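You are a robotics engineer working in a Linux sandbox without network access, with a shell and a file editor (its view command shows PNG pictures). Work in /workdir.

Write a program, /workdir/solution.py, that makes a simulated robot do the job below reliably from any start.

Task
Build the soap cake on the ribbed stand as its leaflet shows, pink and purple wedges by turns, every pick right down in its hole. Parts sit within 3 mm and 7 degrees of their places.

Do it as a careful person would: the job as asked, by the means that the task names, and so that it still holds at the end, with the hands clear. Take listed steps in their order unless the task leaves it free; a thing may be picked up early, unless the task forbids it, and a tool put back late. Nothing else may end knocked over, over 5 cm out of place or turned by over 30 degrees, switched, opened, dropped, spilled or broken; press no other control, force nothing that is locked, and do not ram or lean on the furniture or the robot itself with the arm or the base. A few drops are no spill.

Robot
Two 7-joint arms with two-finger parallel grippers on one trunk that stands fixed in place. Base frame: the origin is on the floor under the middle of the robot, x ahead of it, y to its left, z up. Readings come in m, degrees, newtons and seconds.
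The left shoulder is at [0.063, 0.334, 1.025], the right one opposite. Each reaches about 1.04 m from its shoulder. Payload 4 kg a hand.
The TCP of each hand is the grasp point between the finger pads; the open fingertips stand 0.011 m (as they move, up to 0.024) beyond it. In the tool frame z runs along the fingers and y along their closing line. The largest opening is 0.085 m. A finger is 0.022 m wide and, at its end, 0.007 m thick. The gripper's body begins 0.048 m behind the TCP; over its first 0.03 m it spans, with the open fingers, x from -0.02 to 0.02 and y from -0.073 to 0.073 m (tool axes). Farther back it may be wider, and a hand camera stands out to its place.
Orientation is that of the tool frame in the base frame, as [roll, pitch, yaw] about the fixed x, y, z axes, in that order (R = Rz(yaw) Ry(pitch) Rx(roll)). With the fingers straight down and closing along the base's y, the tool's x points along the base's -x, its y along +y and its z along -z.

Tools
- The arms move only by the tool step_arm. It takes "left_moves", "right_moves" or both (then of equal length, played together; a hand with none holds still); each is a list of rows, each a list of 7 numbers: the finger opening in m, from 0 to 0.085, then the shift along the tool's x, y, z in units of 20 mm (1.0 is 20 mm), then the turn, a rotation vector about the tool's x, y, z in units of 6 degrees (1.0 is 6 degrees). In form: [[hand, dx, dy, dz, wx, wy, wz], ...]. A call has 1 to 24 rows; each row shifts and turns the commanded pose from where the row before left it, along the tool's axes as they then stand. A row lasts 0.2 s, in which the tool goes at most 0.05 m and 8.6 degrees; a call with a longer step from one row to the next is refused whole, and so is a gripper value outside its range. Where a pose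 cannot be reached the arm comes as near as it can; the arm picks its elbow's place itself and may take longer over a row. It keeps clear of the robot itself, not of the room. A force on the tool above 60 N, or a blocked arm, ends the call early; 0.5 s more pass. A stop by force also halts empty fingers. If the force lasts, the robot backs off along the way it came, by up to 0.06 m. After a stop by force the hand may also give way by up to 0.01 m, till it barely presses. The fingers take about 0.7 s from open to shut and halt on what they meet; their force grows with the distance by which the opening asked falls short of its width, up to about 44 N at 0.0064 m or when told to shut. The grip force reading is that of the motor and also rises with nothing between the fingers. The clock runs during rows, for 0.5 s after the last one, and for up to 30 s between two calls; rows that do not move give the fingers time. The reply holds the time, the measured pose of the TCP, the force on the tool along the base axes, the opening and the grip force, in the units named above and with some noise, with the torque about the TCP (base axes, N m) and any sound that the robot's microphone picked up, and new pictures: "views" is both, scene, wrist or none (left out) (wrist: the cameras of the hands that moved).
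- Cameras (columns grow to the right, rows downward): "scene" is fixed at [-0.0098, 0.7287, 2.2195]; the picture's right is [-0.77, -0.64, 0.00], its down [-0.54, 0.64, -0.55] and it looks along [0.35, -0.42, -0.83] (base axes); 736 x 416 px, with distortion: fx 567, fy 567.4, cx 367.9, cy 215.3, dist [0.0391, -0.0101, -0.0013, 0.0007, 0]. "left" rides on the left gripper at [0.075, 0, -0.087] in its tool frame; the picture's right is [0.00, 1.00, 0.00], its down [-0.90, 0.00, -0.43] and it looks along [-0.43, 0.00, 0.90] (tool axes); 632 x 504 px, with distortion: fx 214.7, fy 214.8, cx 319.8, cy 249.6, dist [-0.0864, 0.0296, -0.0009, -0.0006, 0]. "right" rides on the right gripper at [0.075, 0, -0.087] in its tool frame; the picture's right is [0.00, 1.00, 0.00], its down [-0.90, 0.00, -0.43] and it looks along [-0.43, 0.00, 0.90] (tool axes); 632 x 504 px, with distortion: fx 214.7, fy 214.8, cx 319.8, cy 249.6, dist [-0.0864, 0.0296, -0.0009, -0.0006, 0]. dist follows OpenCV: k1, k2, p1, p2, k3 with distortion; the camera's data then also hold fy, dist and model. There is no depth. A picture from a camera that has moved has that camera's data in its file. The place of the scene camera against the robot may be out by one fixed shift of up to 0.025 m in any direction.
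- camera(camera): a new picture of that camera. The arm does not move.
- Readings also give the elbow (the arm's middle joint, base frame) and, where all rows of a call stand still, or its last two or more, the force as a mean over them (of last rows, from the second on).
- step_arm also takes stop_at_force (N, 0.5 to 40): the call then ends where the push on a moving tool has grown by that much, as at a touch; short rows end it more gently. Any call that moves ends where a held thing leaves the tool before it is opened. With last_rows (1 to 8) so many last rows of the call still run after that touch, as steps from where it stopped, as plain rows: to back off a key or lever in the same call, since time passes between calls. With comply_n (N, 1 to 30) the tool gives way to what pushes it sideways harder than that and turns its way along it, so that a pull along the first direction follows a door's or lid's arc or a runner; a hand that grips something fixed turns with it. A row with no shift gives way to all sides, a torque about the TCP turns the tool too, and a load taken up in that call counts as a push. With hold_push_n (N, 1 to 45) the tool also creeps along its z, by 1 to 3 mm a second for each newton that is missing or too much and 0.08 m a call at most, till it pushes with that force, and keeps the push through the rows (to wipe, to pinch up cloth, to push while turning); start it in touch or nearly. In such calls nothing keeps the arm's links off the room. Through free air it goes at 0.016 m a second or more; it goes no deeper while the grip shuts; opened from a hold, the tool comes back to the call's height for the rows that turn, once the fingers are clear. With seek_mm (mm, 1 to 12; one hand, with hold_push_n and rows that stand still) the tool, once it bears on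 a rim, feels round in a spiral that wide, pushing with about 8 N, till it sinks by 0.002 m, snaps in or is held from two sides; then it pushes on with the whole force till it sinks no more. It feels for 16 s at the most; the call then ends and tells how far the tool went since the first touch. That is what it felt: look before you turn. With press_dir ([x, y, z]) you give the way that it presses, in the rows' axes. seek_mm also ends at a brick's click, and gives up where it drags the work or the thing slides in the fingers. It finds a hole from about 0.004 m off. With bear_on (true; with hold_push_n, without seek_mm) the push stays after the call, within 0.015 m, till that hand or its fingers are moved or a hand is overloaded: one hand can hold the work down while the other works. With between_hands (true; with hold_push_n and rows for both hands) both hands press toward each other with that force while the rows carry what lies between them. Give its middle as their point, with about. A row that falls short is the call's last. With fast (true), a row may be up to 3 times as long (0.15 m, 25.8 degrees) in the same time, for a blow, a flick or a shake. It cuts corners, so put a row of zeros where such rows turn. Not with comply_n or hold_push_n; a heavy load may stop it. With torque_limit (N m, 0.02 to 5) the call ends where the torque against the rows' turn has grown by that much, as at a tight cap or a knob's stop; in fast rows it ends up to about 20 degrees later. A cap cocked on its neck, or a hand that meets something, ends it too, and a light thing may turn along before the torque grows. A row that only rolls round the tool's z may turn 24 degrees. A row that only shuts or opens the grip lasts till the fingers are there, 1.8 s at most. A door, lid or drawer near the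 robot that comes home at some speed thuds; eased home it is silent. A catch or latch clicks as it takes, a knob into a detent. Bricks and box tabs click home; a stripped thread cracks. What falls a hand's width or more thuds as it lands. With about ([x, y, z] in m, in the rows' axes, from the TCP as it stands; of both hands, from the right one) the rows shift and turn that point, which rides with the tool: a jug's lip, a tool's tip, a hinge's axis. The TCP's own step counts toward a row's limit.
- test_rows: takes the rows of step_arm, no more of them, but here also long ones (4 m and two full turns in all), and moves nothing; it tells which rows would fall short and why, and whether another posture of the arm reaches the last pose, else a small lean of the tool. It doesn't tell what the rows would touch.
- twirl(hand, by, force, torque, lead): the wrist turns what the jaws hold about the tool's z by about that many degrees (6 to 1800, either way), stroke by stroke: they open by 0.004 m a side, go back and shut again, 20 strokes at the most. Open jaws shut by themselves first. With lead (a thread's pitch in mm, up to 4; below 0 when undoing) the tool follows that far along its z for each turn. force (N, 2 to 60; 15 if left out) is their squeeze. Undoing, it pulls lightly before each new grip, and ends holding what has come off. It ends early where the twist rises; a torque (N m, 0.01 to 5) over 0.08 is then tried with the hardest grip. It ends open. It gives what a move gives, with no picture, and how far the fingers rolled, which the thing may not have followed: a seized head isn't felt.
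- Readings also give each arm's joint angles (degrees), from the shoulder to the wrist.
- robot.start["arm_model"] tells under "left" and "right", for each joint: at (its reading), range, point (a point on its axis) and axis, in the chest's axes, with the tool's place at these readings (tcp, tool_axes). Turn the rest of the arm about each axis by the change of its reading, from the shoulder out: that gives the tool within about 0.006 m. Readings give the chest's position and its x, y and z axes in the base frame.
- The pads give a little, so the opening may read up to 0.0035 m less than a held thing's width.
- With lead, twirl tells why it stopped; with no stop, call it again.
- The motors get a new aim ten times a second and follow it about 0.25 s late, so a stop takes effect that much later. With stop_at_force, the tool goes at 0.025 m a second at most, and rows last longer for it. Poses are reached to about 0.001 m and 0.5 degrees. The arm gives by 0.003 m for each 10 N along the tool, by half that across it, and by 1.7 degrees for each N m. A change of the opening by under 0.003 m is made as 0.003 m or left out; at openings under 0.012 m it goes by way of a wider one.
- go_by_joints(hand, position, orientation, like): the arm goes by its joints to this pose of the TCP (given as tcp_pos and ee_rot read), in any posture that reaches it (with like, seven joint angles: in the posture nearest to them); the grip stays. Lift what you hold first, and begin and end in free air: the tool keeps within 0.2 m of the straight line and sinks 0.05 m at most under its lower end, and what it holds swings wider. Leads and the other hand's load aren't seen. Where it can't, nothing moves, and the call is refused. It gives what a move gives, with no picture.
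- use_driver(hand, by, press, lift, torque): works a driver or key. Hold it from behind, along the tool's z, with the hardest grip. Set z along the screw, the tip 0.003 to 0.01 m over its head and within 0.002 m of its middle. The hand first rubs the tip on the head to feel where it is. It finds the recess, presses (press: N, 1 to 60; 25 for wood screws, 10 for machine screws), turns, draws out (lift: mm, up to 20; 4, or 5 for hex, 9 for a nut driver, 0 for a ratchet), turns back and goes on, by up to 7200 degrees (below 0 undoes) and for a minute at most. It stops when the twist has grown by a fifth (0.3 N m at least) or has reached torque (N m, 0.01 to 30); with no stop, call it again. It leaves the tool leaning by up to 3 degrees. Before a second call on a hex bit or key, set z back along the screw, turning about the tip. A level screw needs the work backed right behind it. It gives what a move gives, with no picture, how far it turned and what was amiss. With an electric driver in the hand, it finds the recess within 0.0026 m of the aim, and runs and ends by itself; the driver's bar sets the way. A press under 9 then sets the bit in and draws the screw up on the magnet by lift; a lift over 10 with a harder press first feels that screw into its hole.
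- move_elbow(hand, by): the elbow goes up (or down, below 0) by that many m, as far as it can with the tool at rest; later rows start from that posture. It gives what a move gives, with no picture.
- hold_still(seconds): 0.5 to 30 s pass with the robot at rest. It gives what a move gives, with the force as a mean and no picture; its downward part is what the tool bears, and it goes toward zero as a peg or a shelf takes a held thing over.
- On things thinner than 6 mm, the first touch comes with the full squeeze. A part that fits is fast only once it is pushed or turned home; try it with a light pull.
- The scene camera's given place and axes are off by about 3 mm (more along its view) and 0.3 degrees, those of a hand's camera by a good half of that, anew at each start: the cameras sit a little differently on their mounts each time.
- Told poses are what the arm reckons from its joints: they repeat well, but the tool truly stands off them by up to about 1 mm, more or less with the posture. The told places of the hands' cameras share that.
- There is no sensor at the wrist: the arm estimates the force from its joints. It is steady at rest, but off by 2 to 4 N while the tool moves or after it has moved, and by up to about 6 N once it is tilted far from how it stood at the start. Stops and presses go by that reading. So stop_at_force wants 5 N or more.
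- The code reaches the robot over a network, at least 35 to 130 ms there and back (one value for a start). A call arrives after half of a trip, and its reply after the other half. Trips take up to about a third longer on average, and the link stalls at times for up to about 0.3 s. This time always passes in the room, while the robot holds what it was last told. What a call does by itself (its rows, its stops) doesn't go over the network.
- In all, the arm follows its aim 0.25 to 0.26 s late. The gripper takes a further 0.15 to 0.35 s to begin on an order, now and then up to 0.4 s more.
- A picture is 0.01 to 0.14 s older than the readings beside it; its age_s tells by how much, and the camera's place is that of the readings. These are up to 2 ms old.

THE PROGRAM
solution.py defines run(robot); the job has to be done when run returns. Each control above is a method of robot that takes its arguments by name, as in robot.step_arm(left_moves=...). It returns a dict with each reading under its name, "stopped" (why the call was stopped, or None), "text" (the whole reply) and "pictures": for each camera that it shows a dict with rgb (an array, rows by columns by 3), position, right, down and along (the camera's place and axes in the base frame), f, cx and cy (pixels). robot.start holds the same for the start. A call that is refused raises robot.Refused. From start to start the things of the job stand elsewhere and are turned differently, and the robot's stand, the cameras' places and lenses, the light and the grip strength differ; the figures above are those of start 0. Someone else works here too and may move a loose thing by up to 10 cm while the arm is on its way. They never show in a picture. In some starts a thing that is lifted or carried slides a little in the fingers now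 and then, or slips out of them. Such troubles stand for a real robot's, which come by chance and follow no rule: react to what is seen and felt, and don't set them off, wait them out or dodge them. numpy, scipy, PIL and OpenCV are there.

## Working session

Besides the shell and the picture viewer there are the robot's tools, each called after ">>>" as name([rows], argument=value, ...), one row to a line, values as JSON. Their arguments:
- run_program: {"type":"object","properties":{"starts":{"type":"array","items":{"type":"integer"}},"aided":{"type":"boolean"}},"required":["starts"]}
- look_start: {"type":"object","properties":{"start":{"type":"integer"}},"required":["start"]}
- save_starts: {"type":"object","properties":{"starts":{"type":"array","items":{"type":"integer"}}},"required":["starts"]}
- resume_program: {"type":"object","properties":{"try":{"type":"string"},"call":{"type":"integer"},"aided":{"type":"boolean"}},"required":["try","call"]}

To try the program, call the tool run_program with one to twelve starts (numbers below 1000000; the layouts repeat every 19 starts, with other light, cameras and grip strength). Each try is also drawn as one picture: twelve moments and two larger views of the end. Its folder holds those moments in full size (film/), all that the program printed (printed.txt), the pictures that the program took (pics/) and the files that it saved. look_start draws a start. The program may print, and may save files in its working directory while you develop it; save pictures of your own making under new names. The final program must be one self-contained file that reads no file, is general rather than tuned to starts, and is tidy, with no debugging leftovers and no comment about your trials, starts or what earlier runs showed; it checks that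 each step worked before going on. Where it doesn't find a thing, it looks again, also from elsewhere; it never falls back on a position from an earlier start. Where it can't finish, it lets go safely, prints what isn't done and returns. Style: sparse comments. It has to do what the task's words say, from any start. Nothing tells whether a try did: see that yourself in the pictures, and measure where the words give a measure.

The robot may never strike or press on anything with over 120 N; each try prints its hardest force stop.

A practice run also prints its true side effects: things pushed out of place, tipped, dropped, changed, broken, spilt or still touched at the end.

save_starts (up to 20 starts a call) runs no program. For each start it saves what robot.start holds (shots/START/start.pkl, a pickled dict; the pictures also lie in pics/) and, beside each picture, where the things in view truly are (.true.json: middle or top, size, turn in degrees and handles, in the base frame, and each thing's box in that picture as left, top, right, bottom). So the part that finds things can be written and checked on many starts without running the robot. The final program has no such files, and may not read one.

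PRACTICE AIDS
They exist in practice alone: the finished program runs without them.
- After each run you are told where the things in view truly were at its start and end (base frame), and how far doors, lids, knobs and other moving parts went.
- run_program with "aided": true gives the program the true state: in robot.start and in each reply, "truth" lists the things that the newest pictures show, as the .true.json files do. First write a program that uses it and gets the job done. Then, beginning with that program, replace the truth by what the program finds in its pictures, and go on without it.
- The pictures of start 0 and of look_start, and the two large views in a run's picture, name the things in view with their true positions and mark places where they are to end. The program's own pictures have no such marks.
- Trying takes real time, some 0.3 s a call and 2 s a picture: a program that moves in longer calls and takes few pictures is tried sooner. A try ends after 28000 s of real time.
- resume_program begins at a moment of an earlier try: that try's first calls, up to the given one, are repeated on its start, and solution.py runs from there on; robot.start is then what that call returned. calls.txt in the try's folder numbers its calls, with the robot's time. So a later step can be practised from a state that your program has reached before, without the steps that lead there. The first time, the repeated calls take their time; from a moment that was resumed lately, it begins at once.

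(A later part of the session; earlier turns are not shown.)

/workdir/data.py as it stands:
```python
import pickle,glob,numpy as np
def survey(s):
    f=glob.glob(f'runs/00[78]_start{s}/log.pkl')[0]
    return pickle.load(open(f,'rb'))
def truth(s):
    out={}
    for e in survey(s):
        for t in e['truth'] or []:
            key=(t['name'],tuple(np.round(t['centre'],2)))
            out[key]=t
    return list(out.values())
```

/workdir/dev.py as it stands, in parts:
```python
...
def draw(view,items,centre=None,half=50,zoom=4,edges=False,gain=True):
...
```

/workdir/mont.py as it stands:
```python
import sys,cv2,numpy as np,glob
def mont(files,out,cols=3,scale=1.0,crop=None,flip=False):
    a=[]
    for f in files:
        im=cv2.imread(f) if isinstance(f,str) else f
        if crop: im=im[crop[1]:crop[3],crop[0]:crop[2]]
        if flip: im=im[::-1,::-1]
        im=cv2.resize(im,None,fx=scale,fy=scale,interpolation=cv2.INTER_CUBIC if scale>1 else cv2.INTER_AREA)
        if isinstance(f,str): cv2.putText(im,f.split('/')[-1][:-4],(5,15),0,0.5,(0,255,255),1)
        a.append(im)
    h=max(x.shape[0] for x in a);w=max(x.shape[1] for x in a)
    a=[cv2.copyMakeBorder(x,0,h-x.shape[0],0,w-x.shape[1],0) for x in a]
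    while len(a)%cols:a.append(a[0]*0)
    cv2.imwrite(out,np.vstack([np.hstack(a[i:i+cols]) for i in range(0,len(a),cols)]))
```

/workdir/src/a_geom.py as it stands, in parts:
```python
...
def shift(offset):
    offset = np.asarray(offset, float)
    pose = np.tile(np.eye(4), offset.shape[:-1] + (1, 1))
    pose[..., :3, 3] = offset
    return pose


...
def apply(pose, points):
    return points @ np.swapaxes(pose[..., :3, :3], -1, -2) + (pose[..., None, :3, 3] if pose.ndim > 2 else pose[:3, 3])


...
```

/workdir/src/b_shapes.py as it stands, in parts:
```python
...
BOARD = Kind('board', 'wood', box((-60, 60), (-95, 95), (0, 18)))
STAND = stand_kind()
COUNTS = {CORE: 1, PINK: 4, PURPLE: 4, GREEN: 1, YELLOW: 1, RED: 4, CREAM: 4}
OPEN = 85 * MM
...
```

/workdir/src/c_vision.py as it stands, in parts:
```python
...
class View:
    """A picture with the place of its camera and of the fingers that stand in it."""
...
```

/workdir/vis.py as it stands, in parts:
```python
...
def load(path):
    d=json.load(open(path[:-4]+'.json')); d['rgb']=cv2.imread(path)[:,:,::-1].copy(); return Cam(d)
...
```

```bash
cd /workdir && grep -E "TAKE|CHECK|MISHAP|STOP|TEXT|seek|SURVEY| base" runs/010_start0/log.txt | sed -E 's/ T \[.*\] q \[[^]]*\]//' | cut -c1-220 | awk '!/ base/ || (NR%2==0)' | head -120
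```

```text
[2] SURVEY
[28] TAKE pink wedge left at [551.95 222.62 762.37] err [0.95 0.62 0.37] tilt 0.0/0 dyaw 0.1 hand tilt 0
[63]  base 0.78 seat [690.48 122.91 770.62] yaw 90.1
[63] CHECK pink wedge 0.76 [-0.18 -0.92 -0.91] [1.3  0.71]
[63] TAKE pink wedge left at [555.15 373.73 762.37] err [0.15 0.73 0.37] tilt 0.0/0 dyaw 0.1 hand tilt 7
[102]  base 0.79 seat [690.79   8.72 770.49] yaw -89.9
[102] CHECK pink wedge 0.90 [ 0.3   0.36 -0.95] [1.06 0.55]
[102] TAKE pink wedge left at [547.83 297.61 762.43] err [0.83 0.61 0.43] tilt 0.0/0 dyaw 0.3 hand tilt 0
[127]    238s l rows 8 {'stop_at_force': 8.0} at [636.   65.7 811.7] w 49.9 F [-0.4, -0.3, 0.0] STOP stopped in row 8 (left hand): the force on the tool changed by as much as was asked; the commanded pose now lies on the
[127]       TEXT stopped in row 8 (left hand): the force on the tool changed by as much as was asked; the commanded pose now lies on the row's line, as far along as the tool got
[128]    256s l rows 2 {'hold_push_n': 10, 'seek_mm': 4, 'press_dir': [-4.336808689942018e-19, -0.003490651415223638, 0.9999939076577905]} at [638.4  66.3 807.5] w 49.9 F [-5.5, 1.6, 7.3] 
[128]       TEXT the left tool went since the first touch: [0.0026, 0.0008, -0.0041]
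[134]  base 0.80 seat [636.23  69.37 771.19] yaw 177.7
[134] CHECK pink wedge 0.96 [ 0.55 -0.25 -1.35] [1.48 1.87]
[134] TAKE pink wedge left at [535.32 138.2  762.35] err [1.32 0.2  0.35] tilt 0.0/0 dyaw -0.3 hand tilt 22
[170]  base 0.58 seat [750.31  64.12 770.74] yaw -2.3
[170] CHECK pink wedge 0.83 [ 0.01 -0.15 -0.9 ] [0.91 0.47]
[170] TAKE purple wedge right at [ 509.65 -332.2   762.35] err [ 0.65 -0.2   0.35] tilt 0.0/0 dyaw -0.2 hand tilt 0
[206]  base 0.76 seat [650.18  28.3  770.54] yaw -137.7
[206] CHECK purple wedge 1.01 [ 0.88 -0.97 -1.49] [1.98 0.89]
[206] TAKE purple wedge left at [548.33 -16.7  762.36] err [1.33 0.3  0.36] tilt 0.0/0 dyaw 0.3 hand tilt 0
[244]  base 0.76 seat [735.05 105.63 771.02] yaw 42.6
[244] CHECK purple wedge 0.96 [ 1.04 -0.87 -1.34] [1.91 0.48]
[244] TAKE purple wedge right at [ 547.16 -169.99  762.4 ] err [1.16 0.01 0.4 ] tilt 0.0/0 dyaw 0.1 hand tilt 15
[264]    481s r rows 14  at [ 607.  -144.6  852.4] w 0.0 F [0.0, -1.1, 0.7] STOP stopped in row 6 (right hand): the held thing left the tool; the commanded pose is now the measured one
[264]       TEXT stopped in row 6 (right hand): the held thing left the tool; the commanded pose is now the measured one
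[264] MISHAP the purple wedge slipped out of the right hand
[266] SURVEY
[294] TAKE purple wedge right at [ 537.62 -175.64  762.4 ] err [ 0.62 -0.64 -0.6 ] tilt 0.0/0 dyaw 0.1 hand tilt 15
[311]  base 0.77 seat [731.29  24.99 770.88] yaw -47.4
[326] CHECK purple wedge 0.94 [ 0.22 -0.39 -1.85] [1.9  0.41]
[326] TAKE purple wedge left at [552.28 -92.04 762.39] err [ 1.28 -0.04  0.39] tilt 0.0/0 dyaw 0.0 hand tilt 0
[347]  base 0.86 seat [654.5  109.34 770.71] yaw 132.7
[365] CHECK purple wedge 1.04 [ 0.63 -0.54 -1.65] [1.85 0.91]
[365] TAKE cream peony left at [790.79 315.17 754.97] err [ 0.79  1.17 -0.03] tilt 0.0/0 hand tilt 8
[387]  base 0.92 seat [696.   122.88 814.81] yaw 87.7
[405] CHECK cream peony 0.59 [ 1.3  -0.27  0.75] [1.53 0.29]
[405] TAKE cream peony left at [829.75 152.75 754.99] err [ 1.75  0.75 -0.01] tilt 0.0/0 hand tilt 23
[418]  base 1.00 seat [750.8   64.49 814.7 ] yaw -3.4
[430]    766s l rows 13 {'stop_at_force': 8.0} at [749.6  68.6 847.7] w 32.3 F [-0.6, 0.1, 1.4] STOP stopped in row 13 (left hand): the force on the tool changed by as much as was asked; the commanded pose now lies on th
[430]       TEXT stopped in row 13 (left hand): the force on the tool changed by as much as was asked; the commanded pose now lies on the row's line, as far along as the tool got
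[431]    784s l rows 2 {'hold_push_n': 10, 'seek_mm': 4, 'press_dir': [-0.38751558645210304, 0.009653551908156699, 0.921812605246988]} at [749.6  69.  847.5] w 32.3 F [-2.2, -7.9, 7.9] 
[431]       TEXT the left tool went since the first touch: [-0.0001, 0.0007, -0.0003]
[437] CHECK cream peony 0.75 [0.31 0.14 2.03] [2.06 1.61]
[437] TAKE cream peony left at [703.75 282.42 760.96] err [ 0.75  0.42 -0.04] tilt 0.0/0 hand tilt 7
[459]  base 0.90 seat [690.69  11.63 814.91] yaw -93.8
[477] CHECK cream peony 0.65 [0.9  0.14 1.05] [1.39 0.25]
[477] TAKE cream peony left at [637.46 285.89 760.92] err [ 0.46  0.89 -0.08] tilt 0.0/0 hand tilt 8
[496]  base 0.95 seat [638.45  71.89 814.67] yaw 177.5
[514] CHECK cream peony 0.63 [ 0.81 -0.25  1.56] [1.77 0.58]
[514] TAKE red peony left at [ 521.56 -252.38  755.14] err [ 1.56 -0.38  0.14] tilt 0.0/0 hand tilt 15
[534]  base 1.00 seat [740.28 103.76 814.53] yaw 40.6
[552] CHECK red peony 0.79 [ 0.74 -0.13  1.85] [2.   0.19]
[552] TAKE red peony right at [ 652.92 -272.51  752.34] err [ 0.92 -0.51  0.34] tilt 40.8/40 hand tilt 26
[576]  base 1.02 seat [658.76 110.27 814.28] yaw 130.7
[588]    1029s r rows 13 {'stop_at_force': 8.0} at [656.8 108.2 845.2] w 32.6 F [-0.9, -0.4, 2.0] STOP stopped in row 13 (right hand): the force on the tool changed by as much as was asked; the commanded pose now lies on
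[588]       TEXT stopped in row 13 (right hand): the force on the tool changed by as much as was asked; the commanded pose now lies on the row's line, as far along as the tool got
[589]    1046s r rows 2 {'hold_push_n': 10, 'seek_mm': 4, 'press_dir': [-0.27731465330237776, 0.015091263040936054, 0.9606606252176734]} at [655.7 105.1 843.8] w 32.3 F [2.3, -4.7, 7.9] 
[589]       TEXT the right tool went since the first touch: [-0.0015, -0.0034, -0.0013]
[595] CHECK red peony 0.71 [0.5  0.24 2.01] [2.09 0.82]
[595] TAKE red peony right at [ 830.84 -179.29  755.14] err [ 1.84 -0.29  0.14] tilt 0.0/0 hand tilt 22
[616]  base 1.01 seat [732.62  20.42 814.3 ] yaw -49.4
[634] CHECK red peony 0.77 [0.36 0.16 1.65] [1.69 0.6 ]
[634] TAKE red peony right at [ 730.84 -247.96  752.48] err [ 0.84  0.04 -0.52] tilt 40.8/42 hand tilt 7
[654]  base 1.03 seat [652.24  26.72 814.62] yaw -139.1
[667]    1176s r rows 2 {'hold_push_n': 10, 'seek_mm': 4, 'press_dir': [-0.6032079877452825, -0.011136010649861972, 0.7975061835416032]} at [646.8  29.4 844.8] w 32.6 F [-1.1, -0.2, 9.0] 
[667]       TEXT the right tool went since the first touch: [0.0002, -0.0027, -0.0004]
[673] CHECK red peony 0.77 [ 0.05 -0.12  1.71] [1.71 0.69]
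[673] TAKE tall round soap left at [512.36  59.19 777.34] tilt 0.0 hand tilt 8
[695]  base 0.76 seat [696.07  63.91 771.7 ] yaw -2.3
[713] CHECK tall round soap 0.88 [-0.08 -0.1  -1.98] [1.98 0.24]
[713] TAKE fluted green soap left at [700.63 216.56 766.77] tilt 0.0 hand tilt 7
[734]  base 0.94 seat [695.93  64.09 844.52] yaw -52.5
[747]    1320s l rows 2 {'hold_push_n': 10, 'seek_mm': 4, 'press_dir': [-0.1322563902571224, 1.3183898417423734e-16, 0.9912155402515415]} at [693.5  64.8 875. ] w 43.2 F [0.7, 0.5, 10.5] 
[747]       TEXT the left tool went since the first touch: [-0.0015, -0.0003, -0.0011]
[753] CHECK fluted green soap 0.93 [-0.25 -1.14  0.41] [1.24 0.2 ]
[753] TAKE big yellow peony right at [844.27 -19.96 763.01] tilt 0.0 hand tilt 30
[756] MISHAP the right arm did not get where it was sent
[758] SURVEY
[786] TAKE big yellow peony right at [843.94 -20.14 763.04] err [ 0.94 -0.14  8.04] tilt 0.0/0 hand tilt 30
[822]  base 0.00 seat [694.5   62.79 863.  ] yaw -52.3
[822] CHECK big yellow peony 0.47 [-0.83  0.89  0.23] [1.24 0.43]
```

```bash
cd /workdir && f(){ awk -v a=$1 -v b=$2 '{n=substr($1,2)+0} n>=a&&n<=b' runs/010_start0/log.txt | cut -c1-250; echo; }; f 120 129; f 260 265; f 426 432; f 753 757; grep -E "feel off" runs/010_start0/log.txt | awk 'NR%3==0' | cut -c1-60 | paste - - -; grep " load " runs/010_start0/log.txt | sed -E 's/at \[[^]]*\]//' | cut -c1-150 | awk 'NR%3==0'
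```

```text
[120]    230s l rows 2  at [636.   65.4 819.7] w 49.9 F [-0.5, 0.1, -1.6] T [-0.09, -0.18, 0.01] q [  29   56   10   60  -10   65 -109] 
[121]    231s l rows 2  at [635.6  65.4 819.7] w 49.9 F [0.0, -0.2, -2.2] T [0.04, -0.08, -0.01] q [  29   56   11   59  -10   66 -109] 
[122]    232s l rows 1 {'views': 'wrist'} at [635.6  65.3 819.8] w 49.9 F [0.0, -0.3, -2.2] T [0.04, -0.09, -0.01] q [  29   56   11   59  -10   66 -109] 
[122]  load at [635.6   65.48 806.02] err [ 0.6  -3.52  1.02] tilt 0.1/1 dyaw 0.1 | seen 0.97 [ 3.2  -0.05  1.45] [0.01 1.03 0.03]
[123]    233s l rows 3 {'stop_at_force': 8.0} at [635.7  65.2 814.2] w 49.9 F [0.3, 0.0, -1.2] T [0.04, -0.07, 0.03] q [  29   56   11   60  -10   65 -109] 
[123]  feel off [ 0.16 -0.02 -0.68] 0.11
[124]    234s l rows 2  at [635.8  65.5 815.4] w 49.9 F [0.1, 0.1, -1.1] T [0.03, -0.07, -0.02] q [  29   56   11   60  -10   65 -109] 
[125]    235s l rows 2  at [635.   64.6 815.2] w 49.9 F [-0.1, -0.3, -1.1] T [0.08, -0.13, -0.02] q [  29   56   11   60  -10   65 -109] 
[126]    236s l rows 2  at [635.6  65.4 814.8] w 49.9 F [-0.3, -0.2, -1.3] T [0.11, -0.13, -0.01] q [  29   56   11   60  -10   65 -109] 
[127]    238s l rows 8 {'stop_at_force': 8.0} at [636.   65.7 811.7] w 49.9 F [-0.4, -0.3, 0.0] T [0.23, -0.12, 0.05] q [  29   56   11   60  -10   64 -109] STOP stopped in row 8 (left hand): the force on the tool changed by as much as was asked; the
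[127]       TEXT stopped in row 8 (left hand): the force on the tool changed by as much as was asked; the commanded pose now lies on the row's line, as far along as the tool got
[127]  feel off [0.46 0.48 6.32] 0.30
[128]    256s l rows 2 {'hold_push_n': 10, 'seek_mm': 4, 'press_dir': [-4.336808689942018e-19, -0.003490651415223638, 0.9999939076577905]} at [638.4  66.3 807.5] w 49.9 F [-5.5, 1.6, 7.3] T [0.08, -0.06, -0.07] q [  28   57   11   59  -11   65 -108] 
[128]       TEXT the left tool went since the first touch: [0.0026, 0.0008, -0.0041]
[129]    257s l rows 1  at [638.3  66.4 807.5] w 59.2 F [-0.7, -0.3, -0.2] T [0.07, -0.03, -0.03] q [  28   57   11   59  -11   65 -108] 

[260]    475s r rows 2  at [ 545.7 -172.1  788.1] w 59.2 F [-0.1, 0.2, 0.0] T [-0.05, 0.02, -0.1] q [ -6  47 -25  96   5  38  76] 
[261]    476s r rows 1 {'views': 'wrist'} at [ 545.8 -172.1  788.2] w 59.2 F [-0.1, 0.3, 0.0] T [-0.07, 0.03, -0.09] q [ -6  47 -25  96   5  38  76] 
[261]  refit purple wedge 3 0.94 moved [ 0.06  0.15 -0.22] at [ 546.03 -169.8   761.59] err [ 0.03  0.2  -0.41] tilt 0.2/0 dyaw -0.1
[262]    478s r rows 1  at [ 545.4 -172.3  788. ] w 49.9 F [-0.8, 0.2, 0.3] T [-0.12, 0.1, -0.14] q [ -7  47 -25  96   5  38  76] 
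[263]    479s r rows 6  at [ 545.2 -172.4  807.6] w 49.9 F [0.3, -0.5, -2.4] T [-0.01, 0.1, -0.35] q [ -7  45 -26  95   4  40  76] 
[263] PUT purple wedge [731.65  25.09 771.02]
[264]    481s r rows 14  at [ 607.  -144.6  852.4] w 0.0 F [0.0, -1.1, 0.7] T [0.04, 0.02, -0.17] q [  0  45 -21  81   3  50  63] STOP stopped in row 6 (right hand): the held thing left the tool; the commanded pose is now the measured one
[264]       TEXT stopped in row 6 (right hand): the held thing left the tool; the commanded pose is now the measured one
[264] MISHAP the purple wedge slipped out of the right hand
[265]    482s r rows 1  at [ 607.1 -145.   852.5] w 60.5 F [-0.3, -1.5, 0.5] T [0.04, 0.02, -0.12] q [  0  45 -21  81   3  50  63] 

[426]    760s l rows 2  at [749.   68.5 858.3] w 32.3 F [-0.9, -0.1, -0.8] T [0.01, -0.15, -0.03] q [  4  64 -27  44   6  63  57] 
[427]    762s l rows 2  at [750.2  69.2 859.2] w 32.3 F [-1.7, 0.3, -0.9] T [-0.08, -0.28, 0.0] q [  4  64 -28  42   6  64  58] 
[428]    762s l rows 2  at [749.4  68.5 859.3] w 32.3 F [-1.6, 0.4, -0.8] T [-0.09, -0.19, -0.02] q [  4  64 -27  42   6  64  58] 
[429]    763s l rows 2  at [749.4  69.  858.9] w 32.3 F [-0.5, -0.1, -0.3] T [-0.02, -0.14, 0.01] q [  4  64 -27  44   6  63  58] 
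[430]    766s l rows 13 {'stop_at_force': 8.0} at [749.6  68.6 847.7] w 32.3 F [-0.6, 0.1, 1.4] T [0.03, -0.05, 0.05] q [  4  64 -27  45   6  62  58] STOP stopped in row 13 (left hand): the force on the tool changed by as much as was asked; the comma
[430]       TEXT stopped in row 13 (left hand): the force on the tool changed by as much as was asked; the commanded pose now lies on the row's line, as far along as the tool got
[430]  feel off [ 0.06 -0.19  6.25] 0.52
[431]    784s l rows 2 {'hold_push_n': 10, 'seek_mm': 4, 'press_dir': [-0.38751558645210304, 0.009653551908156699, 0.921812605246988]} at [749.6  69.  847.5] w 32.3 F [-2.2, -7.9, 7.9] T [-0.07, -0.11, 0.14] q [  3  65 -28  45   5  61  60] 
[431]       TEXT the left tool went since the first touch: [-0.0001, 0.0007, -0.0003]
[432]    785s l rows 1  at [749.6  69.1 847.4] w 41.3 F [-1.2, -1.5, 0.0] T [0.17, -0.28, 0.16] q [  3  65 -28  45   5  61  60] 

[753]    1330s l rows 1 {'views': 'wrist'} at [605.1  34.3 913.5] w 52.8 F [-0.2, -1.0, 0.0] T [0.19, -0.25, -0.01] q [ 17  45 -20  66  11  64  27] 
[753]  refit tall round soap 2 0.61 moved [-0.32 -0.18 -0.07] at [695.72  63.8  806.95] tilt 0.2
[753]  base 0.61 seat [695.6   63.9  844.45] yaw -52.4
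[753]  refit fluted green soap 2 0.93 moved [ 0.33 -0.18 -0.54] at [694.52  63.46 853.85] tilt 0.4
[753] CHECK fluted green soap 0.93 [-0.25 -1.14  0.41] [1.24 0.2 ]
[753] TAKE big yellow peony right at [844.27 -19.96 763.01] tilt 0.0 hand tilt 30
[754]    1335s l rows 19  at [500.8 480.5 981.2] w 52.8 F [0.1, -1.0, -0.4] T [0.17, -0.09, -0.04] q [-26  16  -4 102  -6  48  26] 
[755]    1336s l rows 0  at [500.2 479.6 980.3] w 52.8 F [0.8, -0.4, -0.6] T [0.08, 0.06, -0.04] q [-23  16   0 103  -7  48  27] 
[756]    1342s r rows 24  at [776.2  99.  876.2] w 53.1 F [0.5, 0.4, 0.2] T [-0.02, 0.15, -0.2] q [ 36  65   5  36   8  51 -23] 
[756] MISHAP the right arm did not get where it was sent
[757]    1343s r rows 1  at [775.8  99.3 876.5] w 60.5 F [0.9, -0.7, 0.6] T [0.03, 0.23, -0.1] q [ 36  64   5  37   8  50 -23] 

[57]  feel off [ 0.57 -0.43  1.14] 0.17	[96]  feel off [-0.03 -0.04  0.39] 0.24	[127]  feel off [0.46 0.48 6.32] 0.30
[164]  feel off [-0.18 -0.23  0.89] 0.24	[200]  feel off [-0.8   0.18  0.49] 0.11	[238]  feel off [0.46 0.18 0.08] 0.14
[315]  feel off [-1.29 -0.29  0.06] 0.16	[354]  feel off [ 0.16 -0.46 -0.01] 0.28	[394]  feel off [-0.3   0.32 -0.2 ] 0.45
[425]  feel off [0.56 0.11 0.05] 0.25	[466]  feel off [ 0.12 -0.38 -0.07] 0.33	[503]  feel off [-0.16  0.32  0.13] 0.45
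[541]  feel off [-0.32  0.05 -0.47] 0.29	[583]  feel off [ 0.38 -0.02  0.27] 0.12	[623]  feel off [ 0.51  0.45 -0.2 ] 0.22
[661]  feel off [ 0.12  0.34 -0.46] 0.41	[702]  feel off [ 0.28 -0.62 -0.06] 0.43	[741]  feel off [-0.85 -0.17  0.36] 0.32
[811]  feel off [ 0.01  0.18 -0.2 ] 0.32		
[53]  load  err [0.67 0.22 0.24] tilt 0.1/0 dyaw -0.1 | seen 1.04 [-0.12 -0.12  0.4 ] [-0.01  0.59  0.  ]
[90]  load  err [ 0.26  0.58 -0.26] tilt 0.1/0 dyaw 0.5 | seen 1.03 [ 0.02  0.07 -0.06] [ 0.02  0.21 -0.01]
[122]  load  err [ 0.6  -3.52  1.02] tilt 0.1/1 dyaw 0.1 | seen 0.97 [ 3.2  -0.05  1.45] [0.01 1.03 0.03]
[160]  load  err [ 0.1   0.19 -0.09] tilt 0.2/1 dyaw 0.4 | seen 0.95 [-0.26  0.19  0.22] [-0.03  0.27  0.04]
[194]  load  err [ 0.32 -0.17 -0.42] tilt 0.2/0 dyaw 0.1 | seen 0.98 [-0.81 -0.06  1.05] [-0.02  0.34  0.01]
[232]  load  err [ 0.41  0.78 -0.42] tilt 1.4/2 dyaw 0.4 | seen 0.99 [-0.77 -0.04  0.83] [-0.02  0.52  0.  ]
[314]  load  err [ 0.96  0.8  -0.65] tilt 0.1/1 dyaw -0.2 | seen 0.73 [-0.75  0.05  0.07] [0.   0.08 0.01]
[353]  load  err [ 0.94  0.91 -0.2 ] tilt 0.1/0 dyaw 0.0 | seen 0.93 [-0.74  0.05  0.93] [ 0.03  0.55 -0.01]
[393]  load  err [0.36 0.57 1.02] tilt 0.8/1 | seen 0.65 [ 0.27 -0.08  0.53] [0.  0.1 0. ]
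[424]  load  err [0.3  0.69 4.09] tilt 0.6/1 | seen 0.84 [ 0.62 -0.13  1.38] [ 0.01 -0.09  0.01]
[465]  load  err [-0.34  0.53  0.34] tilt 0.2/0 | seen 0.67 [ 1.49  0.07 -0.88] [-0.    0.22 -0.  ]
[502]  load  err [0.36 0.41 1.8 ] tilt 0.6/1 | seen 0.68 [ 0.25 -0.02  0.53] [-0.    0.06  0.  ]
[540]  load  err [0.86 0.61 0.76] tilt 0.5/0 | seen 0.79 [-0.    0.01  0.87] [ 0.   -0.34 -0.  ]
[582]  load  err [ 0.15 -0.26  1.66] tilt 1.3/5 | seen 0.75 [ 0.48 -0.03  1.09] [ 0.  -0.1  0. ]
[622]  load  err [0.63 0.68 0.19] tilt 0.4/1 | seen 0.71 [ 1.21  0.12 -0.82] [-0.01  0.12 -0.  ]
[660]  load  err [ 0.15 -0.13  1.17] tilt 1.1/5 | seen 0.67 [ 0.86  0.08 -1.6 ] [-0.    0.09 -0.  ]
[701]  load  tilt 0.5 | seen 0.89 [-0.35  0.03  0.73] [-0.06  0.76 -0.01]
[740]  load  tilt 0.5 | seen 0.91 [ 0.05 -0.02  1.36] [-0.01  0.65 -0.01]
[810]  load  tilt 0.2 | seen 0.50 [ 0.32 -0.01  1.01] [ 0.   0.2 -0. ]
```

```bash
cd /workdir && cat t6.py && cat >> dev.py <<'E'
KINDS={k.name:k for k in [*COUNTS,STAND,BOARD]}
def load_log(run):
    L=pickle.load(open(glob.glob(f'/workdir/runs/{run}/log.pkl')[0],'rb'))
    for e in L:
        e['pic']['rgb']=cv2.imdecode(e['pic']['rgb'],1)
        T=shift(e['pos']); T[:3,:3]=Rotation.from_euler('xyz',e['rot'],degrees=True).as_matrix(); e['tool']=T
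    return L
def view_of(e): return View(e['pic'],e['tool'],e['mount'],min(e['opening'],OPEN),e['tint'])
E
export OMP_NUM_THREADS=1 OPENBLAS_NUM_THREADS=1; python - <<'E'
from dev import *
L=load_log('010_start0')
ims=[]
for e in L:
    if e['load'] and e['n'] in (53,122,314,353,393,424,465,582,660,701,740,810):
        v=view_of(e);k=KINDS[e['load'][0]];p=v.tool@e['load'][1]
        ims.append(draw(v,[(k.marks,p)],apply(p,k.body.centre),half=75 if not k.stem else 50,zoom=2 if not k.stem else 3))
        cv2.putText(ims[-1],str(e['n']),(5,15),0,0.5,(0,255,255),1)
mont(ims,'v/m.png',cols=4)
E
```

```text
from dev import *
F=pickle.load(open('v/found.pkl','rb'));K={k.name:k for k in [*COUNTS,STAND,BOARD]}
ims=[]
for s in (1,2,5,9,11,14,17,18,12):
    V=views_of(s);S=Survey(V);known=[Thing(K[n],p,sc) for n,p,sc in F[s]]
    P=S.GRID+BENCH*Z;tot=0;W=0
    for v in V:
        px=v.project(P);w=(v.sample(v.free,px)*ramp(unit(v.eye-P)[...,2],0.5,1)**12)[...,None];tot=tot+w*v.sample(v.rgb,px)*150/np.exp(v.level);W=W+w
    im=cv2.resize(np.clip(tot/(W+1e-9),0,255).astype(np.uint8)[::-1,::-1,::-1],None,fx=1.4,fy=1.4)
    def pix(p): return np.stack([(S.GRID[0,-1,1]-p[:,1]),(S.GRID[-1,0,0]-p[:,0])],-1)/S.STEP*1.4
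    for t in S.clutter(known):
        p=t.kind.body.points;cv2.polylines(im,[cv2.convexHull(pix(p[p[:,2]<1e-6]).round().astype(np.int32))],True,(0,0,255) if t.kind.height>0.1 else (255,0,0))
    cv2.putText(im,str(s),(5,280),0,0.6,(0,255,255));ims.append(im)
mont(ims,'v/a.png',3)
```

View /workdir/v/m.png

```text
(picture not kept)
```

```bash
cd /workdir && export OMP_NUM_THREADS=1 OPENBLAS_NUM_THREADS=1; sed -i 's/(1,2,5,9,11,14,17,18,12)/(0,3,5,9,14,17)/; s/mont(ims,.v\/a.png.,3)/mont(ims,"v\/a.png",2)/' t6.py && python t6.py
```

```text
(no output)
```

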